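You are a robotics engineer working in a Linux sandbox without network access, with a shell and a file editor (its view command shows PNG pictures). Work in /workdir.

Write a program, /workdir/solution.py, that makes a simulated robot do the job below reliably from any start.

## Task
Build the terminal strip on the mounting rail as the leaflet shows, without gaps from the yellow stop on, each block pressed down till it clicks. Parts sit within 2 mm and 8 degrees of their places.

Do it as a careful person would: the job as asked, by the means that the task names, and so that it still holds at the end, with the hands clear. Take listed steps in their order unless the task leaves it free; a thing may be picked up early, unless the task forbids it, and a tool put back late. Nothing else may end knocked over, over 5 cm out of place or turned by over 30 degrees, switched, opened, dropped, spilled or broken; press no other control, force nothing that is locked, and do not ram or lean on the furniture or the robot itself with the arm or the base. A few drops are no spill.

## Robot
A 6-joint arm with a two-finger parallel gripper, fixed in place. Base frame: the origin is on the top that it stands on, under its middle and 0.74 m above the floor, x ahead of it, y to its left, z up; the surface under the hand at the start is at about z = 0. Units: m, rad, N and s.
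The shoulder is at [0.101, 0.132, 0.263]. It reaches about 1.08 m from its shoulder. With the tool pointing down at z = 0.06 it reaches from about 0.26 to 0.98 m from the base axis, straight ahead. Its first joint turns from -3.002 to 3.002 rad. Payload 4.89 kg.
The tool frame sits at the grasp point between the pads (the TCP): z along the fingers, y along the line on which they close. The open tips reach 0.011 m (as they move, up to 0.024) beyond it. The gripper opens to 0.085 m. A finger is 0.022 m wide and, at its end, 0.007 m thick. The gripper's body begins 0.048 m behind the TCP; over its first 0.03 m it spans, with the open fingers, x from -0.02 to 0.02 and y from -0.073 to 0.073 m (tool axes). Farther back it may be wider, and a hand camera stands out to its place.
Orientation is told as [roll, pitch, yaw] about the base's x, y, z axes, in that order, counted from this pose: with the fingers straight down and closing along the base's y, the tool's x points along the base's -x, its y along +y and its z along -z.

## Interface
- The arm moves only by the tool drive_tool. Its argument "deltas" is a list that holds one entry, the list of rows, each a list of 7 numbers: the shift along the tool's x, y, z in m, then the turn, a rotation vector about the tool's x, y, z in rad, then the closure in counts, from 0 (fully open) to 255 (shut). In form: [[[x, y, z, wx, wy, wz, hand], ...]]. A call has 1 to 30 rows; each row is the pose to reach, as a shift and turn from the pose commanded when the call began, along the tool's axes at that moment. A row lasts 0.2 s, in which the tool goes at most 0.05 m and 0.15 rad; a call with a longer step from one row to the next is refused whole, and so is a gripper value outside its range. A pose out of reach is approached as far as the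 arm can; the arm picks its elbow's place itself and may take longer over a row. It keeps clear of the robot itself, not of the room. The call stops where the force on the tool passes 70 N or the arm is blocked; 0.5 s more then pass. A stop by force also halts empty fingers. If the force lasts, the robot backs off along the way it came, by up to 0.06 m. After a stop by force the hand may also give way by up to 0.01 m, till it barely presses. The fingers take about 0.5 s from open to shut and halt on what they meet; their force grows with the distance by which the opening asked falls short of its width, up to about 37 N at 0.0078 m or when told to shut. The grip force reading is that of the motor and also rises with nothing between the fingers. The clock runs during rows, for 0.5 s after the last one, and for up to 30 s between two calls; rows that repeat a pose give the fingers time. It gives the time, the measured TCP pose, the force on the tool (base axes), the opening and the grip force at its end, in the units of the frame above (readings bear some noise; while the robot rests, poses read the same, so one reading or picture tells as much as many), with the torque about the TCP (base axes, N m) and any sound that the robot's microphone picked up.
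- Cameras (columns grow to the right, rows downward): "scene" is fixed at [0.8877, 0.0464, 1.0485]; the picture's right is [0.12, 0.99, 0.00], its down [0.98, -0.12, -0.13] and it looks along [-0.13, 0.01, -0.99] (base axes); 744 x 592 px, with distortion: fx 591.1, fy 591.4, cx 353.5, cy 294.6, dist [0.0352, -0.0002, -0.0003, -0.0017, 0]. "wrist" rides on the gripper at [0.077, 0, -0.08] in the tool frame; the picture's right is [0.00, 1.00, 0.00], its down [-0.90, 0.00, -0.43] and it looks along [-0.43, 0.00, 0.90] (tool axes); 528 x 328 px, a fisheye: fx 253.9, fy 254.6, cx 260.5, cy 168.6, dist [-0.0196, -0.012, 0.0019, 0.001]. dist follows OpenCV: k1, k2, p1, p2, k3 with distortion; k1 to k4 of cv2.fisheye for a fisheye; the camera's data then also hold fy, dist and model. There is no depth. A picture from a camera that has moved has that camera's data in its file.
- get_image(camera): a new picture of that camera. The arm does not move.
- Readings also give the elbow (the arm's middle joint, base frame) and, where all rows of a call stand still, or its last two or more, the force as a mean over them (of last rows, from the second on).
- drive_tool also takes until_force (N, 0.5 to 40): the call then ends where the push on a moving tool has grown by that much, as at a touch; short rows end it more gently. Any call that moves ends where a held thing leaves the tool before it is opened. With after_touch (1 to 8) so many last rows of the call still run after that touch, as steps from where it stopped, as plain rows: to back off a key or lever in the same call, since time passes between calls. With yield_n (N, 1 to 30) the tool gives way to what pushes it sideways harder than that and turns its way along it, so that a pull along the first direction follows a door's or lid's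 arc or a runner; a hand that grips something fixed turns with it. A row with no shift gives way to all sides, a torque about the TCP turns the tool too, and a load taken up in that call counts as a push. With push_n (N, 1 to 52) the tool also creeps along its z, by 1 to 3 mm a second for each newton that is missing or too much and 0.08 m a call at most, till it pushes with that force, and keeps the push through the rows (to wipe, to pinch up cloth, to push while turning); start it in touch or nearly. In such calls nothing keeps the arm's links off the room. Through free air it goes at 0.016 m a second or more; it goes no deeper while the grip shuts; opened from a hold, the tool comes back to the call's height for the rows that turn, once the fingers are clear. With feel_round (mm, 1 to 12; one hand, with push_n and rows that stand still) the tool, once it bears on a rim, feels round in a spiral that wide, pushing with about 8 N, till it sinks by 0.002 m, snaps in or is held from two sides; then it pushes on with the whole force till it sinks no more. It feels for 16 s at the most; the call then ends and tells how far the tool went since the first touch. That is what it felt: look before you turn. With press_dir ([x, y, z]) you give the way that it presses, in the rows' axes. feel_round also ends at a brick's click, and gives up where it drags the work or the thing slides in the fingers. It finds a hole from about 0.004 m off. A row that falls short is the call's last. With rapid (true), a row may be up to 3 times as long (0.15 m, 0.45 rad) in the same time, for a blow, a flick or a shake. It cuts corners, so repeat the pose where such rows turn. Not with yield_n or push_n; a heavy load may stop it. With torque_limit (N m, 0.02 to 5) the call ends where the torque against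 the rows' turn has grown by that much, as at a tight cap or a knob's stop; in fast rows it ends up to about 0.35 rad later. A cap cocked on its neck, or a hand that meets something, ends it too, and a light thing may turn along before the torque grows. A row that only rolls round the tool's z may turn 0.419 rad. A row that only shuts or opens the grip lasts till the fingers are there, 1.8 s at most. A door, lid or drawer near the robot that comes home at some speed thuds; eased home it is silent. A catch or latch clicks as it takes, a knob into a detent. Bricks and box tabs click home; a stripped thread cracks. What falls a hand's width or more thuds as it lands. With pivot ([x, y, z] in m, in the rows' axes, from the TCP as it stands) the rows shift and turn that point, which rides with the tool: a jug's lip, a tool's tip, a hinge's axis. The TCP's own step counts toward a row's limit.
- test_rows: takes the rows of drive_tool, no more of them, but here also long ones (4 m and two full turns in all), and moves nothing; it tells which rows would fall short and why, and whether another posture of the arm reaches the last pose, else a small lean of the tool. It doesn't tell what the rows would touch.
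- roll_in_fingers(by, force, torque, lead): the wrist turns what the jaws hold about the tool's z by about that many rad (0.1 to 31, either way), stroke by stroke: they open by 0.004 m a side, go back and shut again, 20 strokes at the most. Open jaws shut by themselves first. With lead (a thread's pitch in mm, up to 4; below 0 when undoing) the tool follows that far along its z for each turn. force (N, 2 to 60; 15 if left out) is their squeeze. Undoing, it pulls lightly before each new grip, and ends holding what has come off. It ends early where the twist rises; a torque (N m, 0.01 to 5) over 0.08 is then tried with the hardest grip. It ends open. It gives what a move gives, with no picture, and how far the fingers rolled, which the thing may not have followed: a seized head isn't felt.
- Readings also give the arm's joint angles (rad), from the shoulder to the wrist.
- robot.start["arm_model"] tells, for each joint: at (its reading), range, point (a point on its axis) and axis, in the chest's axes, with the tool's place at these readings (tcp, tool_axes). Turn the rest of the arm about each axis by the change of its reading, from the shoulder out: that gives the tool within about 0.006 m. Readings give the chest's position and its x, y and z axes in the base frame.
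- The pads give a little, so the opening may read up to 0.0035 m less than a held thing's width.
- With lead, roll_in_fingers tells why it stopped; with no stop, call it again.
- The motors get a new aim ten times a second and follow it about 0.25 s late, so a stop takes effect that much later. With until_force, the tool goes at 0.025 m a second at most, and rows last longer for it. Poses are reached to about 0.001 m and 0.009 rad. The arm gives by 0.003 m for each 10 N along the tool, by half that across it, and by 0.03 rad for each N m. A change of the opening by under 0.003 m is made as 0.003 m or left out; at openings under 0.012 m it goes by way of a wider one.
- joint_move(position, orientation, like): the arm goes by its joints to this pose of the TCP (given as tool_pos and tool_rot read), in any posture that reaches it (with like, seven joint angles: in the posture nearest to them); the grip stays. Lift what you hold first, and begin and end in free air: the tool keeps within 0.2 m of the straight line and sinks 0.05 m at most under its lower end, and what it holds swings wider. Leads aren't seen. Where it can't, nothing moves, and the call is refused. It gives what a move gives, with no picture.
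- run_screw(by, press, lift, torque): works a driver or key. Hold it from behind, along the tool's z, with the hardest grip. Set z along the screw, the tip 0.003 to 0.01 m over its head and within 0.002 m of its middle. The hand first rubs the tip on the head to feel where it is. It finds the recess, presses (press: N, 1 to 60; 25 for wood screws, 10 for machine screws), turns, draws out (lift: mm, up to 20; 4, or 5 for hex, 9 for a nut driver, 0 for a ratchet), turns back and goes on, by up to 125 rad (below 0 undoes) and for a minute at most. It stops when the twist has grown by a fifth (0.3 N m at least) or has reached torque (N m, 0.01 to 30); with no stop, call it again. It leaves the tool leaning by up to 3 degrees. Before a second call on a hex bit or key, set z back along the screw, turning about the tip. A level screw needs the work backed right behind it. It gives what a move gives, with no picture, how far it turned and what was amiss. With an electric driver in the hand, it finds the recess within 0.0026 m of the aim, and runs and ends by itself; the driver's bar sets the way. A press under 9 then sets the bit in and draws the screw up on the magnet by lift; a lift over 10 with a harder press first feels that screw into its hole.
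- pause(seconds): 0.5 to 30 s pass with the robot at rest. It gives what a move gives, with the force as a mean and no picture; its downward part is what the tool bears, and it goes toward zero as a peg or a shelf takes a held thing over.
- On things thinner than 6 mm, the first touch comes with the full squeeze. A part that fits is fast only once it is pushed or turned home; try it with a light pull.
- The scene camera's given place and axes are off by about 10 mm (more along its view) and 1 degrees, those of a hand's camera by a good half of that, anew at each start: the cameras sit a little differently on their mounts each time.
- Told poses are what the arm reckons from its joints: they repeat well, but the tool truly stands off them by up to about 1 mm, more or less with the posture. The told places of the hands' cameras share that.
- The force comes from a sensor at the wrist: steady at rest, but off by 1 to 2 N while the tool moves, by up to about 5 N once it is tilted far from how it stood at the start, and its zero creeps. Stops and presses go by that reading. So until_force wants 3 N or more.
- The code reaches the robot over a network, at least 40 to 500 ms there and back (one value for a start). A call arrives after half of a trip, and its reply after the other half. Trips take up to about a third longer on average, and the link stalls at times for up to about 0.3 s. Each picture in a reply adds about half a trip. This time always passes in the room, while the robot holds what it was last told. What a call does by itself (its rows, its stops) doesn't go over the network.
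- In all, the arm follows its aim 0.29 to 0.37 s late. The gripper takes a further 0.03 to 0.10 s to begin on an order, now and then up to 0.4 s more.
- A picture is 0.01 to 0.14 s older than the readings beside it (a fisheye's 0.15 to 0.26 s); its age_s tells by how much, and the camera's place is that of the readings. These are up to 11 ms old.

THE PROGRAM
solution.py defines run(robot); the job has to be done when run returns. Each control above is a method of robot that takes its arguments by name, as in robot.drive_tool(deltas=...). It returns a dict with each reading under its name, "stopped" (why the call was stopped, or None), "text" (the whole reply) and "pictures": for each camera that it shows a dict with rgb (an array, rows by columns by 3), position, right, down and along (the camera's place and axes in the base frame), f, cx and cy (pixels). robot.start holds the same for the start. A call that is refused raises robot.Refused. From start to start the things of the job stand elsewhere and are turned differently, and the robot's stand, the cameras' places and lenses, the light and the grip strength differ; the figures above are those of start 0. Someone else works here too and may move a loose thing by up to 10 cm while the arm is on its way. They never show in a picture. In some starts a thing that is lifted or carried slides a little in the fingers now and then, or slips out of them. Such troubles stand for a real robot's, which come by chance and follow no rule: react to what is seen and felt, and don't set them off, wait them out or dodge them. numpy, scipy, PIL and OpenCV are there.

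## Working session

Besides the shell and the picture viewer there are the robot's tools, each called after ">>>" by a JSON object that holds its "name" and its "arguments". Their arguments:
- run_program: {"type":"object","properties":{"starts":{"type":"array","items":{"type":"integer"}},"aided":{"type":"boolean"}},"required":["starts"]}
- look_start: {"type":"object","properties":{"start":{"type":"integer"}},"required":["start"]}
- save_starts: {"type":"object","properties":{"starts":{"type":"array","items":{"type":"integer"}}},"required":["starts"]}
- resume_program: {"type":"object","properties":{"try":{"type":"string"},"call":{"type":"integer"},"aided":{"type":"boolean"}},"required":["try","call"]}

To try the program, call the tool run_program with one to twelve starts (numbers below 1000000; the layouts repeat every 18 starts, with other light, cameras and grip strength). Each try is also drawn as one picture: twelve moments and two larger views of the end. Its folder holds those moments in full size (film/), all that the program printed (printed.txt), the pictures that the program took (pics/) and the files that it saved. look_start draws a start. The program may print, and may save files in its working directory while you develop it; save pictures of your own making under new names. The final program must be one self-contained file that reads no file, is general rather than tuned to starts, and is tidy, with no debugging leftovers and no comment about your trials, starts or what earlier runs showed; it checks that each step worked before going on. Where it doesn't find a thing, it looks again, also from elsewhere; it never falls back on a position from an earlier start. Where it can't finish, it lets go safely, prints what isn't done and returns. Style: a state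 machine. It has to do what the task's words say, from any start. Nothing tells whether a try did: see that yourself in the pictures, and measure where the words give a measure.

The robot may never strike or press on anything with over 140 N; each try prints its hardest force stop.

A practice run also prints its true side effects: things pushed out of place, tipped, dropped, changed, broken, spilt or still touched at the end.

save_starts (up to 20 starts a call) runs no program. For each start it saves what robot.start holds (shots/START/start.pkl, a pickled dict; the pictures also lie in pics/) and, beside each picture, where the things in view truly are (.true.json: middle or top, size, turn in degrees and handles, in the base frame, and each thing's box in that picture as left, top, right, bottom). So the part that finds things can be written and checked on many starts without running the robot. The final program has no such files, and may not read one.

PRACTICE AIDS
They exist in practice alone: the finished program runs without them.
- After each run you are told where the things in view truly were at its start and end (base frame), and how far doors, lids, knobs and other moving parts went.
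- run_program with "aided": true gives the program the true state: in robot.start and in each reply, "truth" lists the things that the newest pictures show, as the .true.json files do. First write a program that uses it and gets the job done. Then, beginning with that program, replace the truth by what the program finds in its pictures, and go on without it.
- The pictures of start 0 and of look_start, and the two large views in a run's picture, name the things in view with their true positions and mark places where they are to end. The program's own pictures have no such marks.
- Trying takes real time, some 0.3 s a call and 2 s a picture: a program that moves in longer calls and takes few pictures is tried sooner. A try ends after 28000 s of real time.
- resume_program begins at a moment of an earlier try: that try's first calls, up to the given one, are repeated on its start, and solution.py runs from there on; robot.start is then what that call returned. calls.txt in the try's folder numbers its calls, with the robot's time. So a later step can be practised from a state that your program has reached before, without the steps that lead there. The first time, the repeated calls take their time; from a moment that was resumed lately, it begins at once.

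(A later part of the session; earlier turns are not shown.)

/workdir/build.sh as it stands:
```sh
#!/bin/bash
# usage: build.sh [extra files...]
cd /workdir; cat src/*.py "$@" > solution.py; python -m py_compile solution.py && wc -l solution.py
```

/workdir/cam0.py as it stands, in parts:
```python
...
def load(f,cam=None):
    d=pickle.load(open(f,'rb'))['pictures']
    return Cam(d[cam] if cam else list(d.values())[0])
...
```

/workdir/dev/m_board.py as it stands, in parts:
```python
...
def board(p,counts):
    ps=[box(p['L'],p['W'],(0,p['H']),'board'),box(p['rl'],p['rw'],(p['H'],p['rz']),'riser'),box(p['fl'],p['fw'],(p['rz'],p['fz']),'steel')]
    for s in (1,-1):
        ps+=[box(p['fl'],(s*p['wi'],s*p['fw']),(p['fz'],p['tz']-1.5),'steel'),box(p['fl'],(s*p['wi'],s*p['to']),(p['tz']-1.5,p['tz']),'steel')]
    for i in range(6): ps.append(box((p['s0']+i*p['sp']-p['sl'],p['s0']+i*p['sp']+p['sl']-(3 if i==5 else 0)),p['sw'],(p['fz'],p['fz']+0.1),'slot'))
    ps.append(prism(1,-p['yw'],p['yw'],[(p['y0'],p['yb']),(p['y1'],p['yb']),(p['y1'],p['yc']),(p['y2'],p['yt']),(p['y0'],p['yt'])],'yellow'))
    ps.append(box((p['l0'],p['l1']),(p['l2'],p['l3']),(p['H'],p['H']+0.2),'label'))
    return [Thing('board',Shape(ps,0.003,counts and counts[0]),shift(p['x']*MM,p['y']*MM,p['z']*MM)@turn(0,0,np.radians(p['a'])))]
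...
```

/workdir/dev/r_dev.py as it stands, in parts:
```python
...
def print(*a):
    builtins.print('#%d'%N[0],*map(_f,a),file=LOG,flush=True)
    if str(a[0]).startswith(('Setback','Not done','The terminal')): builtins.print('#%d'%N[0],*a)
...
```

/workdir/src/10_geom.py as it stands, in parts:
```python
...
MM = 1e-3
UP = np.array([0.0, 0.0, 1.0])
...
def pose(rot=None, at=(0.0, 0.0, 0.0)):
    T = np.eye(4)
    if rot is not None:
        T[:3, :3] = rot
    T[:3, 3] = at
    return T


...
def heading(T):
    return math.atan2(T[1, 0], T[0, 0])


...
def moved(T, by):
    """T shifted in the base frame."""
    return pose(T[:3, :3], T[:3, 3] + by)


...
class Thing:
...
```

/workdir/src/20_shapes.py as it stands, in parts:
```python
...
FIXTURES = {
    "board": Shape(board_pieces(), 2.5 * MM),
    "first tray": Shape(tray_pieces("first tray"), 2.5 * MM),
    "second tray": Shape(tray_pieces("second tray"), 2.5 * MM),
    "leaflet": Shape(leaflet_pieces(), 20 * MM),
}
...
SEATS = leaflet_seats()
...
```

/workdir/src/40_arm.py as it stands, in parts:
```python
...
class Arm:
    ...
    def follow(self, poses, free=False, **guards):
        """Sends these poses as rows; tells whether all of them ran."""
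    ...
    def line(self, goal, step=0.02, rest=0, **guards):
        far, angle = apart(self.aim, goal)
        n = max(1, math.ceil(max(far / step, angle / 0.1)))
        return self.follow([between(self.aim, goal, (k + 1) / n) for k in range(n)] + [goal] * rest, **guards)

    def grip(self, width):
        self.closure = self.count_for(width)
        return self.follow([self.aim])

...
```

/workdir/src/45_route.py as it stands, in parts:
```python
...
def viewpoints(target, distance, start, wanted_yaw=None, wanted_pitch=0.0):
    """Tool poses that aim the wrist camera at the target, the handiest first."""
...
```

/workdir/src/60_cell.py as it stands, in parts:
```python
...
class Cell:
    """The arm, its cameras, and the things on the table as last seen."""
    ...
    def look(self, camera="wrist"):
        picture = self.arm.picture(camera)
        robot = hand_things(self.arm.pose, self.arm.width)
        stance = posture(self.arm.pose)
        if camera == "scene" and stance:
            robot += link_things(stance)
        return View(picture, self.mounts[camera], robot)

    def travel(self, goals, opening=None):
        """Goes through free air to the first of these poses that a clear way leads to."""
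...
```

```bash
cd /workdir; grep -v STATE runs/016_start2/log.txt | cut -c1-150 | sed -n '30,62p;150,235p'
```

```text
#29 hint yellow marker 0.544 [ 0.569 -0.271  0.013]
#31 glimpse yellow marker [ 0.572 -0.271  0.014] 0.000421 0.86 0.858
#33 examined yellow marker [ 0.573 -0.271  0.014] [ 0.    -0.001  1.   ] 0.000759 0.913 0.819
#33 hint jumper 0.502 [ 0.379 -0.225  0.009]
#35 glimpse jumper [ 0.381 -0.224  0.014] 0.000184 0.794 0.778
#37 examined jumper [ 0.381 -0.223  0.014] [ 0.001 -0.001  1.   ] 0.000299 0.833 0.756
#37 hint white marker 0.456 [ 0.436 -0.441  0.012]
#39 glimpse white marker [ 0.454 -0.437  0.015] 0.000104 0.628 0.594
#41 examined white marker [ 0.445 -0.436  0.014] [-0.001 -0.     1.   ] 0.000219 0.435 0.646
#43 inspect end stop [0.242 0.164 0.001] 0.00408 0.000424 0.722 0.704
#43 plan end stop 28 [ 0.1   0.   54.65] 0.000457 0.00138 1.41
#46 gripped 27.9 [0.4  0.89 1.19]
#51    TRUTH end stop [0.558, -0.34, 0.117] -180 0
#51 held end stop [ 0.23   0.056 -0.493] [-0.001 -0.026  0.   ] 0.000429 0.716 0.685
#56 push 3 [-2.09  2.32 10.76] [ 0.55 -0.43  1.49] False
#57    reply 122 None ['heard: snap'] F [-3.5, 3.8, 16.1] w 0.0279
#57 push 6 [-3.49  3.62 16.36] [0.353 0.066 0.592] True
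#58 eased [-0.71  0.18  1.36] [-0.353 -0.166  0.592]
#63    TRUTH end stop [0.558, -0.34, 0.044] -180 0
#63 inspect grey terminal [ 0.523  0.127 -0.004] 0.00601 0.000633 0.604 0.831
#63 plan grey terminal 28.4 [ 7.1   0.   59.62] 0.000573 0.00138 1.63
#66 gripped 27.9 [-0.16  0.49  0.87]
#71    TRUTH grey terminal [0.547, -0.34, 0.12] -180 0
#71 held grey terminal [-0.023  0.021  0.18 ] [ 0.001 -0.031 -0.   ] 0.000375 0.469 0.674
#76 push 3 [-0.93  1.53  9.78] [0.49 0.17 1.39] False
#77    reply 149 None ['heard: snap'] F [-3.0, 4.1, 16.6] w 0.0279
#77 push 6 [-3.13  3.53 16.68] [ 0.387 -0.034  0.495] True
#78 eased [-0.47   0.368  1.281] [-0.387 -0.066  0.495]
#83    TRUTH grey terminal [0.547, -0.34, 0.046] -180 0
#83 inspect grey terminal [ 0.577 -0.05   0.003] 0.00205 0.000438 0.476 0.764
#83 plan grey terminal 28.4 [ 7.1   0.   59.62] 0.000885 0.00138 1.63
#86 gripped 27.9 [0.41 0.52 1.15]
#91    TRUTH grey terminal [0.534, -0.34, 0.12] 180 0
#263 plan end stop 28 [-8.9   0.   54.65] 0.00194 0.00138 1.9
#266 gripped 27.9 [0.36 0.65 1.18]
#271    TRUTH end stop [0.434, -0.34, 0.118] 1 0
#271 held end stop [-5.88  0.01  8.05] [-0.001  0.047 -0.002] 0.000233 0.568 0.552
#276 push 3 [-1.64  2.48 10.99] [-0.08  -0.282  1.206] False
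#277    reply 428 None ['heard: snap'] F [-2.7, 5.8, 17.4] w 0.0279
#277 push 6 [-2.64  5.58 17.09] [0.02  0.018 0.306] True
#278 eased [ 0.141 -0.781  0.589] [-0.02  -0.119  0.306]
#283    TRUTH end stop [0.434, -0.34, 0.044] 1 0
#283 inspect jumper [-0.463  0.044 -0.001] 0.00967 0.000151 0.876 0.856
#283 plan jumper 7.8 [-1.9   0.   40.92] 0.00141 0.00138 1.17
#286 gripped 8 [-0.02  0.33  1.29]
#291    TRUTH jumper bridge [0.488, -0.34, 0.109] -180 1
#291 held jumper [-0.446 -0.004 -0.302] [ 0.    -0.049 -0.   ] 1.82e-05 0.184 0.55
#294 push 3 [-2.47  1.46 10.93] [0.112 0.068 0.906] False
#295 push 6 [-4.67  3.26 19.03] [ 0.112 -0.032  0.906] False
#296 push 8 [-5.57  4.46 24.13] [ 0.112 -0.132  0.906] False
#297 push 10 [-6.37  5.76 29.23] [ 0.112 -0.232  0.906] False
#298 push 12 [-7.67  7.06 34.23] [ 0.112 -0.232  0.906] False
#299 eased [0.77 0.54 1.73] [-0.112  0.23   1.007]
#299 Setback in insert: the jumper did not click
#302 held jumper [-0.497  0.004 -0.026] [-0.    -0.052  0.   ] 1.79e-05 0.18 0.553
#305 push 3 [-1.98  1.04 10.21] [ 0.112 -0.132  1.106] False
#306 push 6 [-3.98  3.24 18.71] [ 0.112 -0.232  1.106] False
#307 push 8 [-4.78  4.54 23.81] [ 0.112 -0.332  1.106] False
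#308 push 10 [-5.78  5.64 28.81] [ 0.112 -0.432  1.106] False
#309 push 12 [-6.98  7.04 33.81] [ 0.112 -0.432  1.106] False
#310 eased [0.18 0.46 1.41] [-0.112  0.33   1.207]
#310 Setback in insert: the jumper did not click
#313 held jumper [-0.547 -0.002 -0.096] [ 0.    -0.053 -0.   ] 2.04e-05 0.196 0.571
#316 push 3 [-2.28  3.1  11.11] [ 0.212 -0.032  0.906] False
#317 push 6 [-3.88  4.7  18.81] [ 0.212 -0.132  0.906] False
#318 push 8 [-4.98  5.9  23.81] [ 0.212 -0.132  0.906] False
#319 push 10 [-5.78  7.   29.11] [ 0.212 -0.232  0.906] False
#320 push 12 [-6.98  8.3  34.01] [ 0.212 -0.332  0.806] False
#321 eased [ 0.18 -0.7   1.31] [-0.212  0.33   1.007]
#321 Setback in insert: the jumper did not click
#324 held jumper [-0.566 -0.006 -0.073] [ 0.    -0.052 -0.   ] 1.89e-05 0.19 0.553
#327 push 3 [-1.98  0.99 11.46] [ 0.112 -0.132  1.006] False
#328 push 6 [-3.28  3.29 19.06] [ 0.212 -0.232  1.006] False
#329 push 8 [-5.38  2.19 23.76] [ 0.312 -0.232  1.006] False
#330 push 10 [-5.38  5.39 29.26] [ 0.312 -0.332  1.006] False
#331 push 12 [-7.98  4.59 34.36] [ 0.312 -0.332  0.906] False
#332 eased [-0.42  0.71  1.66] [-0.312  0.33   1.007]
#332 Setback in insert: the jumper did not click
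#335 held jumper [-0.288 -0.002  0.249] [ 0.    -0.054 -0.   ] 1.4e-05 0.163 0.504
#338 push 3 [-2.37  2.17 11.36] [ 0.412 -0.432  1.006] False
#339 push 6 [-4.17  3.97 19.06] [ 0.412 -0.432  1.006] False
#340 push 8 [-4.97  4.97 24.16] [ 0.412 -0.432  1.006] False
#341 push 10 [-6.07  6.47 29.46] [ 0.412 -0.432  0.906] False
#342 push 12 [-7.07  7.67 34.16] [ 0.412 -0.432  0.906] False
#343 eased [0.07 0.13 1.56] [-0.412  0.43   1.007]
#343 Setback in insert: the jumper did not click
#346 held jumper [-6.24  0.01  9.87] [-0.    -0.021  0.001] 1.74e-05 0.219 0.474
#349 push 3 [-2.05  1.91 11.31] [0.412 0.368 0.906] False
#350 push 6 [-3.65  3.61 18.81] [0.412 0.268 0.806] False
#351 push 8 [-4.75  4.71 23.91] [0.412 0.268 0.806] False
#352 push 10 [-5.55  5.91 28.91] [0.412 0.168 0.806] False
#353 push 12 [-6.75  7.21 33.81] [0.412 0.068 0.806] False
#354 eased [0.15 0.29 1.31] [-0.412 -0.07   0.907]
#354 Setback in insert: the jumper did not click
#357 held jumper [-0.5    0.003 -0.002] [-0.    -0.052  0.   ] 1.82e-05 0.18 0.56
#360 push 3 [-1.44  1.72  9.93] [ 0.412 -0.232  1.006] False
#361 push 6 [-3.44  4.22 18.43] [ 0.412 -0.332  0.906] False
#362 push 8 [-5.64  3.12 23.23] [ 0.412 -0.232  0.906] False
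#363 push 10 [-5.34  6.32 28.73] [ 0.412 -0.332  0.906] False
#364 push 12 [-7.64  5.22 33.53] [ 0.412 -0.232  0.906] False
#365 eased [-0.36   0.379  0.931] [-0.412  0.23   1.007]
#365 Setback in insert: the jumper did not click
#368 held jumper [-0.446 -0.006 -0.188] [ 0.    -0.052 -0.   ] 1.88e-05 0.199 0.536
#371 push 3 [-1.43  2.02  9.27] [ 0.312 -0.032  0.906] False
#372 push 6 [-3.53  4.52 18.57] [ 0.312 -0.132  0.906] False
#373 push 8 [-4.13  4.82 21.17] [ 0.312 -0.232  0.906] False
#374 push 10 [-5.03  6.12 26.37] [ 0.312 -0.332  0.906] False
#375 push 12 [-6.13  7.32 31.07] [ 0.312 -0.332  0.906] False
#376 eased [-0.469 -0.422  1.07 ] [-0.312  0.23   1.007]
#376 Setback in insert: the jumper did not click
#379 held jumper [-1.59  0.02  1.81] [ 0.    -0.041  0.002] 1.95e-05 0.208 0.53
#382 push 3 [-1.4   2.    9.67] [0.212 0.168 0.906] False
#383 push 6 [-3.2   4.3  18.67] [0.212 0.068 0.906] False
#384 push 8 [-4.3   5.3  24.07] [ 0.212 -0.032  0.906] False
#385 push 10 [-4.7   6.   26.37] [ 0.212 -0.132  0.906] False
#386 push 12 [-5.9   7.2  31.67] [ 0.212 -0.232  0.906] False
#387 eased [-0.599 -0.402  1.17 ] [-0.212  0.23   1.007]
#387 Setback in insert: the jumper did not click
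#390 held jumper [-0.494 -0.004 -0.02 ] [ 0.    -0.049 -0.   ] 1.71e-05 0.172 0.554
```

```bash
cd /workdir; ls -t v | head -30; grep -n "reply" runs/016_start2/log.txt | tail -4 | cut -c1-200; cat dev/r_leaf.py; ls runs/01[0-4]*/pics | head -60; python - <<'EOF'
import json
d=json.load(open('/workdir/shots/2/pics/000_scene.true.json'))
print({k:(v if k!='things' else len(v)) for k,v in d.items()})
print([t for t in d['things'] if 'jumper' in t['name']])
EOF
```

```text
a.png
b.png
sc2.png
sc1.png
sc0.png
180:#217    reply 341 None ['heard: snap'] F [-2.1, 4.0, 16.5] w 0.0279
196:#237    reply 368 None ['heard: snap'] F [-1.6, 5.0, 18.0] w 0.0279
212:#257    reply 397 None ['heard: snap'] F [0.0, 4.5, 16.5] w 0.0279
228:#277    reply 428 None ['heard: snap'] F [-2.7, 5.8, 17.4] w 0.0279

import pickle
def run(robot):
    c=Cell(robot)
    c.fixtures={k:Thing(k,FIXTURES[k],np.array(T)) for k,T in FIX.items()}
    L=c.fixtures['leaflet'].T@turn(math.radians(60))
    for k,(u,v,d) in enumerate(((131,45,0.12),(-20,45,0.12),(-152,40,0.12),(145,125,0.13))):
        p=carry(L,(u*MM,v*MM,0))
        c.travel(T for T in viewpoints(p,d+0.03,c.arm.aim,heading(L)+np.pi/2,-0.52))
        cv2.imwrite(f'leaf{k}.png',np.clip(c.look().rgb,0,255).astype(np.uint8)[...,::-1])
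FIX={'first tray': [[-0.9352783076881707, -0.3539128568572978, -0.0004206174718037691, 0.7624962053029978], [0.3539130506810875, -0.9352781681553441, -0.0005483881740063201, -0.44133950692228974], [-0.0001993127131934385, -0.0006617575759566713, 0.999999761175648, -0.0007682276988043971], [0.0, 0.0, 0.0, 1.0]], 'second tray': [[-0.8261370448158591, -0.5634691114558927, -0.0003789696903251358, 0.2476455310618591], [0.5634690482633938, -0.8261371317076215, 0.0002669513976253398, -0.4244111702523042], [-0.00046349979979117754, 7.000748015518158e-06, 0.9999998925594569, -0.0005905694940827422], [0.0, 0.0, 0.0, 1.0]], 'board': [[-0.9999975742658856, 0.0021052944743424457, 0.0006474546480338923, 0.4997415790033699], [-0.00210594880496804, -0.9999972708144815, -0.0010116042797312973, -0.3403140146543404], [0.0006453231561096547, -0.0010129653321905773, 0.9999992787293698, -0.0006250546514668618], [0.0, 0.0, 0.0, 1.0]], 'leaflet': [[-0.9998007579922428, 0.0199610700649215, 0.0, 0.3744735905824851], [-0.0199610700649215, -0.9998007579922428, 0.0, -0.591631149062543], [0.0, 0.0, 1.0, 0.0], [0.0, 0.0, 0.0, 1.0]]}
runs/010_start0/pics:
000_scene.json
000_scene.png
000_wrist.json
000_wrist.png

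runs/011_start13/pics:
000_scene.json
000_scene.png
000_wrist.json
000_wrist.png
003_scene.json
003_scene.png

runs/012_start13/pics:
000_scene.json
000_scene.png
000_wrist.json
000_wrist.png
003_scene.json
003_scene.png
005_wrist.json
005_wrist.png
009_wrist.json
009_wrist.png
011_wrist.json
011_wrist.png
014_wrist.json
014_wrist.png
016_wrist.json
016_wrist.png
020_wrist.json
020_wrist.png
023_wrist.json
023_wrist.png
026_wrist.json
026_wrist.png
029_wrist.json
029_wrist.png
032_wrist.json
032_wrist.png
035_wrist.json
035_wrist.png
039_wrist.json
039_wrist.png
042_wrist.json
042_wrist.png
044_wrist.json
044_wrist.png
047_wrist.json
047_wrist.png
049_wrist.json
049_wrist.png
052_wrist.json
052_wrist.png
054_wrist.json
054_wrist.png

runs/013_start0/pics:
000_scene.json
{'time_s': 0.0, 'things': 16}
[{'name': 'jumper bridge', 'centre': [0.848, -0.43, 0.014], 'size': [0.022, 0.008, 0.028], 'yaw': 35.0, 'tilt': 0, 'foot_top_z': [0.0, 0.028], 'box': [188, 367, 200, 383]}, {'name': 'jumper bridge', 'centre': [0.381, -0.223, 0.014], 'size': [0.022, 0.008, 0.028], 'yaw': 178.0, 'tilt': 0, 'foot_top_z': [0.0, 0.028], 'box': [493, 348, 508, 361]}]
```

View /workdir/runs/016_start2/film.png

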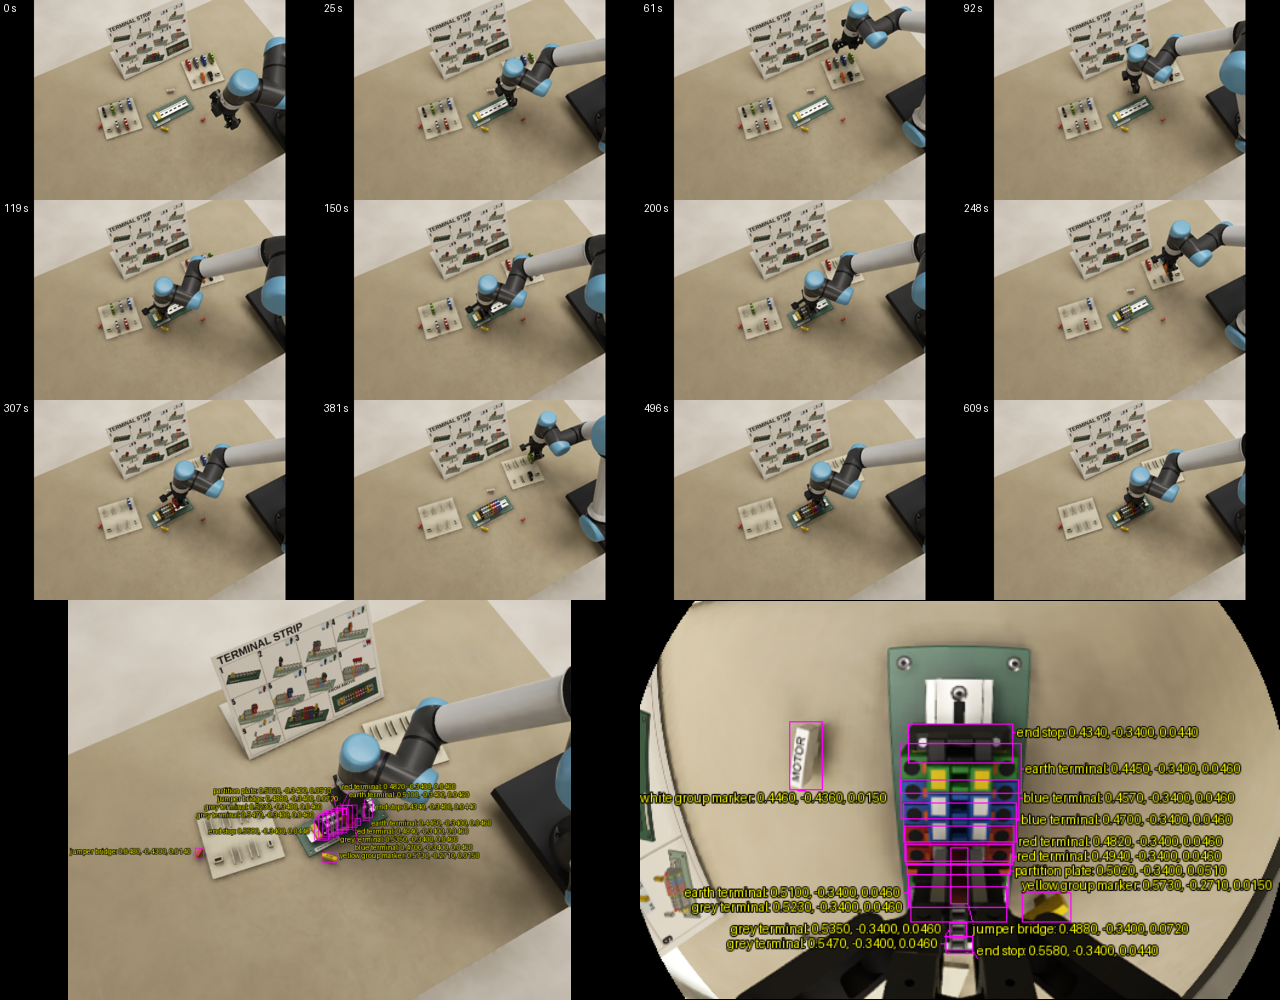

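```bash
cd /workdir; ls runs/014_start13; python - <<'EOF'
import cv2,numpy as np
ims=[cv2.imread(f'/workdir/runs/014_start13/leaf{k}.png') for k in (3,2,1,0)]
ims=[cv2.resize(i[20:308,80:450],None,fx=1.7,fy=1.7,interpolation=cv2.INTER_CUBIC) for i in ims]
cv2.imwrite('/workdir/v/a.png',np.vstack([np.hstack(ims[:2]),np.hstack(ims[2:])]))
EOF
```

```text
calls.txt
film
film.png
leaf0.png
leaf1.png
leaf2.png
leaf3.png
pics
printed.txt
solution.py
```

View /workdir/v/a.png

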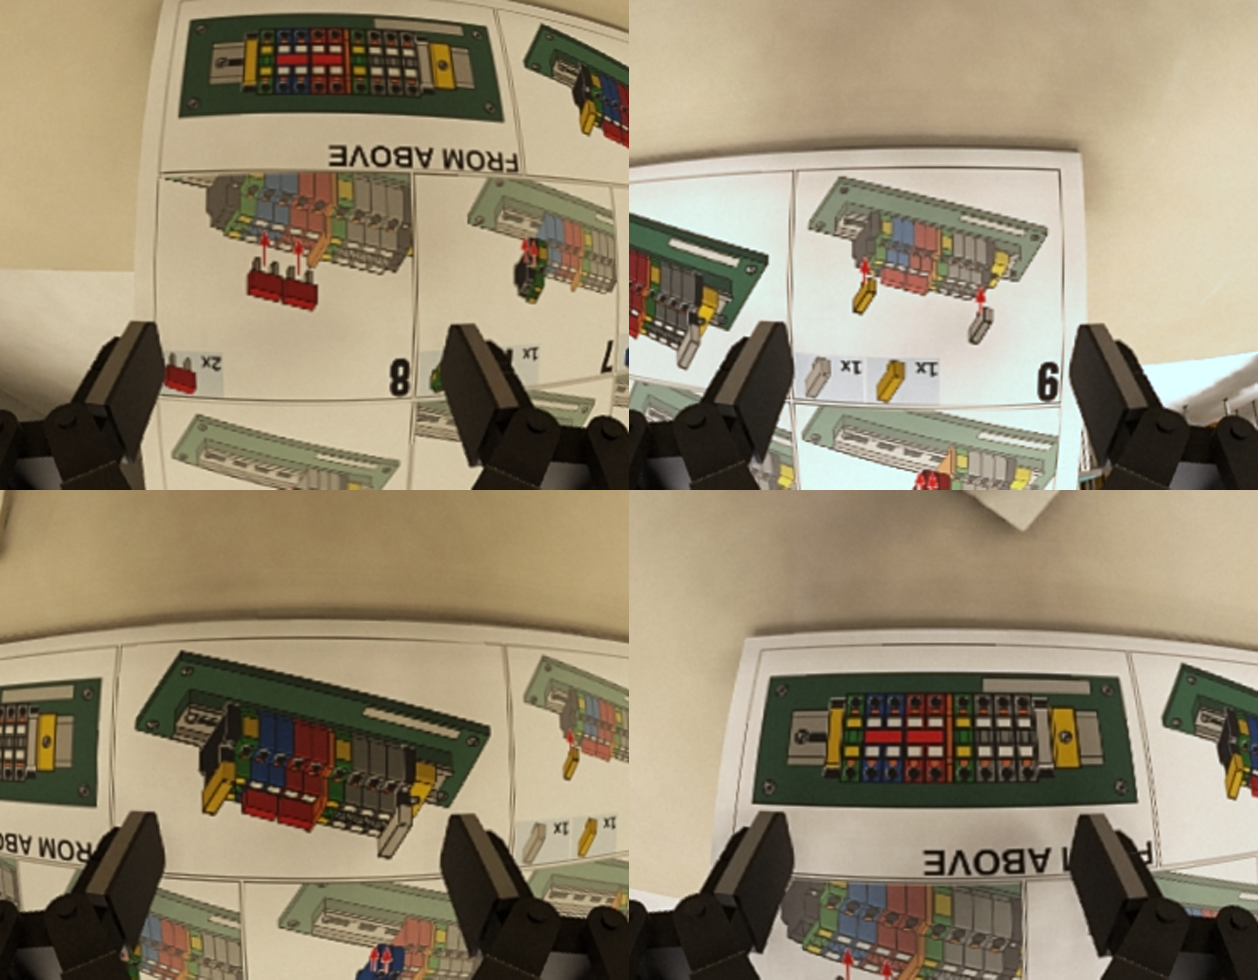

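```bash
cd /workdir; cat > dev/r_jump.py <<'EOF'

import pickle
np.set_printoptions(suppress=True,precision=2,linewidth=200,legacy='1.25')
def run(robot):
    c=Cell(robot); a=c.arm; a.closure=255
    B=np.array(BOARD); c.fixtures={'board':Thing('board',FIXTURES['board'],B)}
    a.follow([a.aim]*3); print('rest',a.force,a.pose[:3,3]*1000)
    T=a.aim
    for h in (1,2,3,5):
        a.line(moved(T,h*MM*UP),rest=2); print('pull',h,a.force,(a.pose[:3,3]-T[:3,3])*1000,a.clicked)
    a.line(T,rest=2); print('back',a.force,(a.pose[:3,3]-T[:3,3])*1000,a.clicked)
    a.grip(16); a.line(moved(T,0.08*UP))
    p=(B@SEATS[12].T)[:3,3]+0.014*UP
    for k,yaw in enumerate((np.pi/2,-np.pi/2)):
        c.travel((T for T in viewpoints(p,0.16,a.aim,heading(B)+yaw,-0.52)),85)
        cv2.imwrite(f'j{k}.png',np.clip(c.look().rgb,0,255).astype(np.uint8)[...,::-1])
EOF
python -c "
import pickle;print('BOARD=',pickle.load(open('runs/016_start2/board.pkl','rb')).tolist())" >> dev/r_jump.py; sed -i 's/-0.52)),85/-0.52)),85/' dev/r_jump.py; ./build.sh dev/r_jump.py; sed -n 297,301p runs/016_start2/calls.txt | cut -c1-150
```

```text
1813 solution.py
297 453.7 s drive_tool
298 454.6 s drive_tool
299 456.1 s drive_tool
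300 457.6 s drive_tool
301 458.9 s drive_tool
```

>>> {"name": "resume_program", "arguments": {"try": "016_start2", "call": 299, "aided": true}}

```text
start 2: the program ran to its end; ended at 477 s after 12 calls; force stops 0; side effects: none; picture: runs/017_start2/film.png
truly, at the start (base frame, m): jumper bridge middle [0.848, -0.43, 0.014], turned 35.0 degrees; white group marker middle [0.446, -0.436, 0.015], turned 72.0 degrees; jumper bridge middle [0.381, -0.223, 0.014], turned 178.0 degrees; yellow group marker middle [0.573, -0.271, 0.015], turned -137.0 degrees; end stop middle [0.798, -0.488, 0.03], turned 170.0 degrees; grey terminal middle [0.712, -0.473, 0.033], turned 170.0 degrees; grey terminal middle [0.771, -0.386, 0.033], turned 170.0 degrees; grey terminal middle [0.247, -0.512, 0.033], turned 170.0 degrees; earth terminal middle [0.755, -0.48, 0.033], turned 170.0 degrees; partition plate middle [0.263, -0.418, 0.037], turned 170.0 degrees; red terminal middle [0.728, -0.378, 0.033], turned 170.0 degrees; red terminal middle [0.29, -0.52, 0.033], turned 170.0 degrees; blue terminal middle [0.668, -0.465, 0.033], turned 170.0 degrees; blue terminal middle [0.204, -0.505, 0.033], turned 170.0 degrees; earth terminal middle [0.16, -0.497, 0.033], turned 170.0 degrees; end stop middle [0.22, -0.41, 0.03], turned 170.0 degrees
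truly, at the end (base frame, m): jumper bridge middle [0.848, -0.43, 0.014], turned 35.0 degrees; white group marker middle [0.446, -0.436, 0.015], turned 72.0 degrees; jumper bridge middle [0.488, -0.34, 0.072], turned -180.0 degrees; yellow group marker middle [0.573, -0.271, 0.015], turned -137.0 degrees; end stop middle [0.558, -0.34, 0.044], turned -180.0 degrees; grey terminal middle [0.547, -0.34, 0.046], turned -180.0 degrees; grey terminal middle [0.535, -0.34, 0.046], turned -180.0 degrees; grey terminal middle [0.523, -0.34, 0.046], turned 180.0 degrees; earth terminal middle [0.51, -0.34, 0.046], turned -180.0 degrees; partition plate middle [0.502, -0.34, 0.051], turned 180.0 degrees; red terminal middle [0.494, -0.34, 0.046], turned 180.0 degrees; red terminal middle [0.482, -0.34, 0.046], turned 180.0 degrees; blue terminal middle [0.47, -0.34, 0.046], turned 180.0 degrees; blue terminal middle [0.457, -0.34, 0.046], turned 180.0 degrees; earth terminal middle [0.445, -0.34, 0.046], turned 180.0 degrees; end stop middle [0.434, -0.34, 0.044], turned 1.0 degrees
rest [0.   0.05 1.46] [ 485.7 -340.7   98.5]
pull 1 [0.12 0.27 0.91] [-0.2  0.1  0.6] False
pull 2 [0.11 0.33 0.92] [0.  0.1 1.5] False
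pull 3 [-0.28  0.5   0.59] [-0.2  0.   3.2] False
pull 5 [-0.17  0.18 -0.16] [-0.1  0.1  5.2] False
back [0.47 0.63 0.77] [-0.1  0.   0.1] False
```

```bash
cd /workdir; python - <<'EOF'
import cv2,numpy as np
ims=[cv2.imread(f'/workdir/runs/017_start2/j{k}.png') for k in (0,1)]
ims=[cv2.resize(i[110:250,130:390],None,fx=4,fy=4,interpolation=cv2.INTER_CUBIC) for i in ims]
cv2.imwrite('/workdir/v/a.png',np.vstack(ims))
EOF
```

```text
(no output)
```

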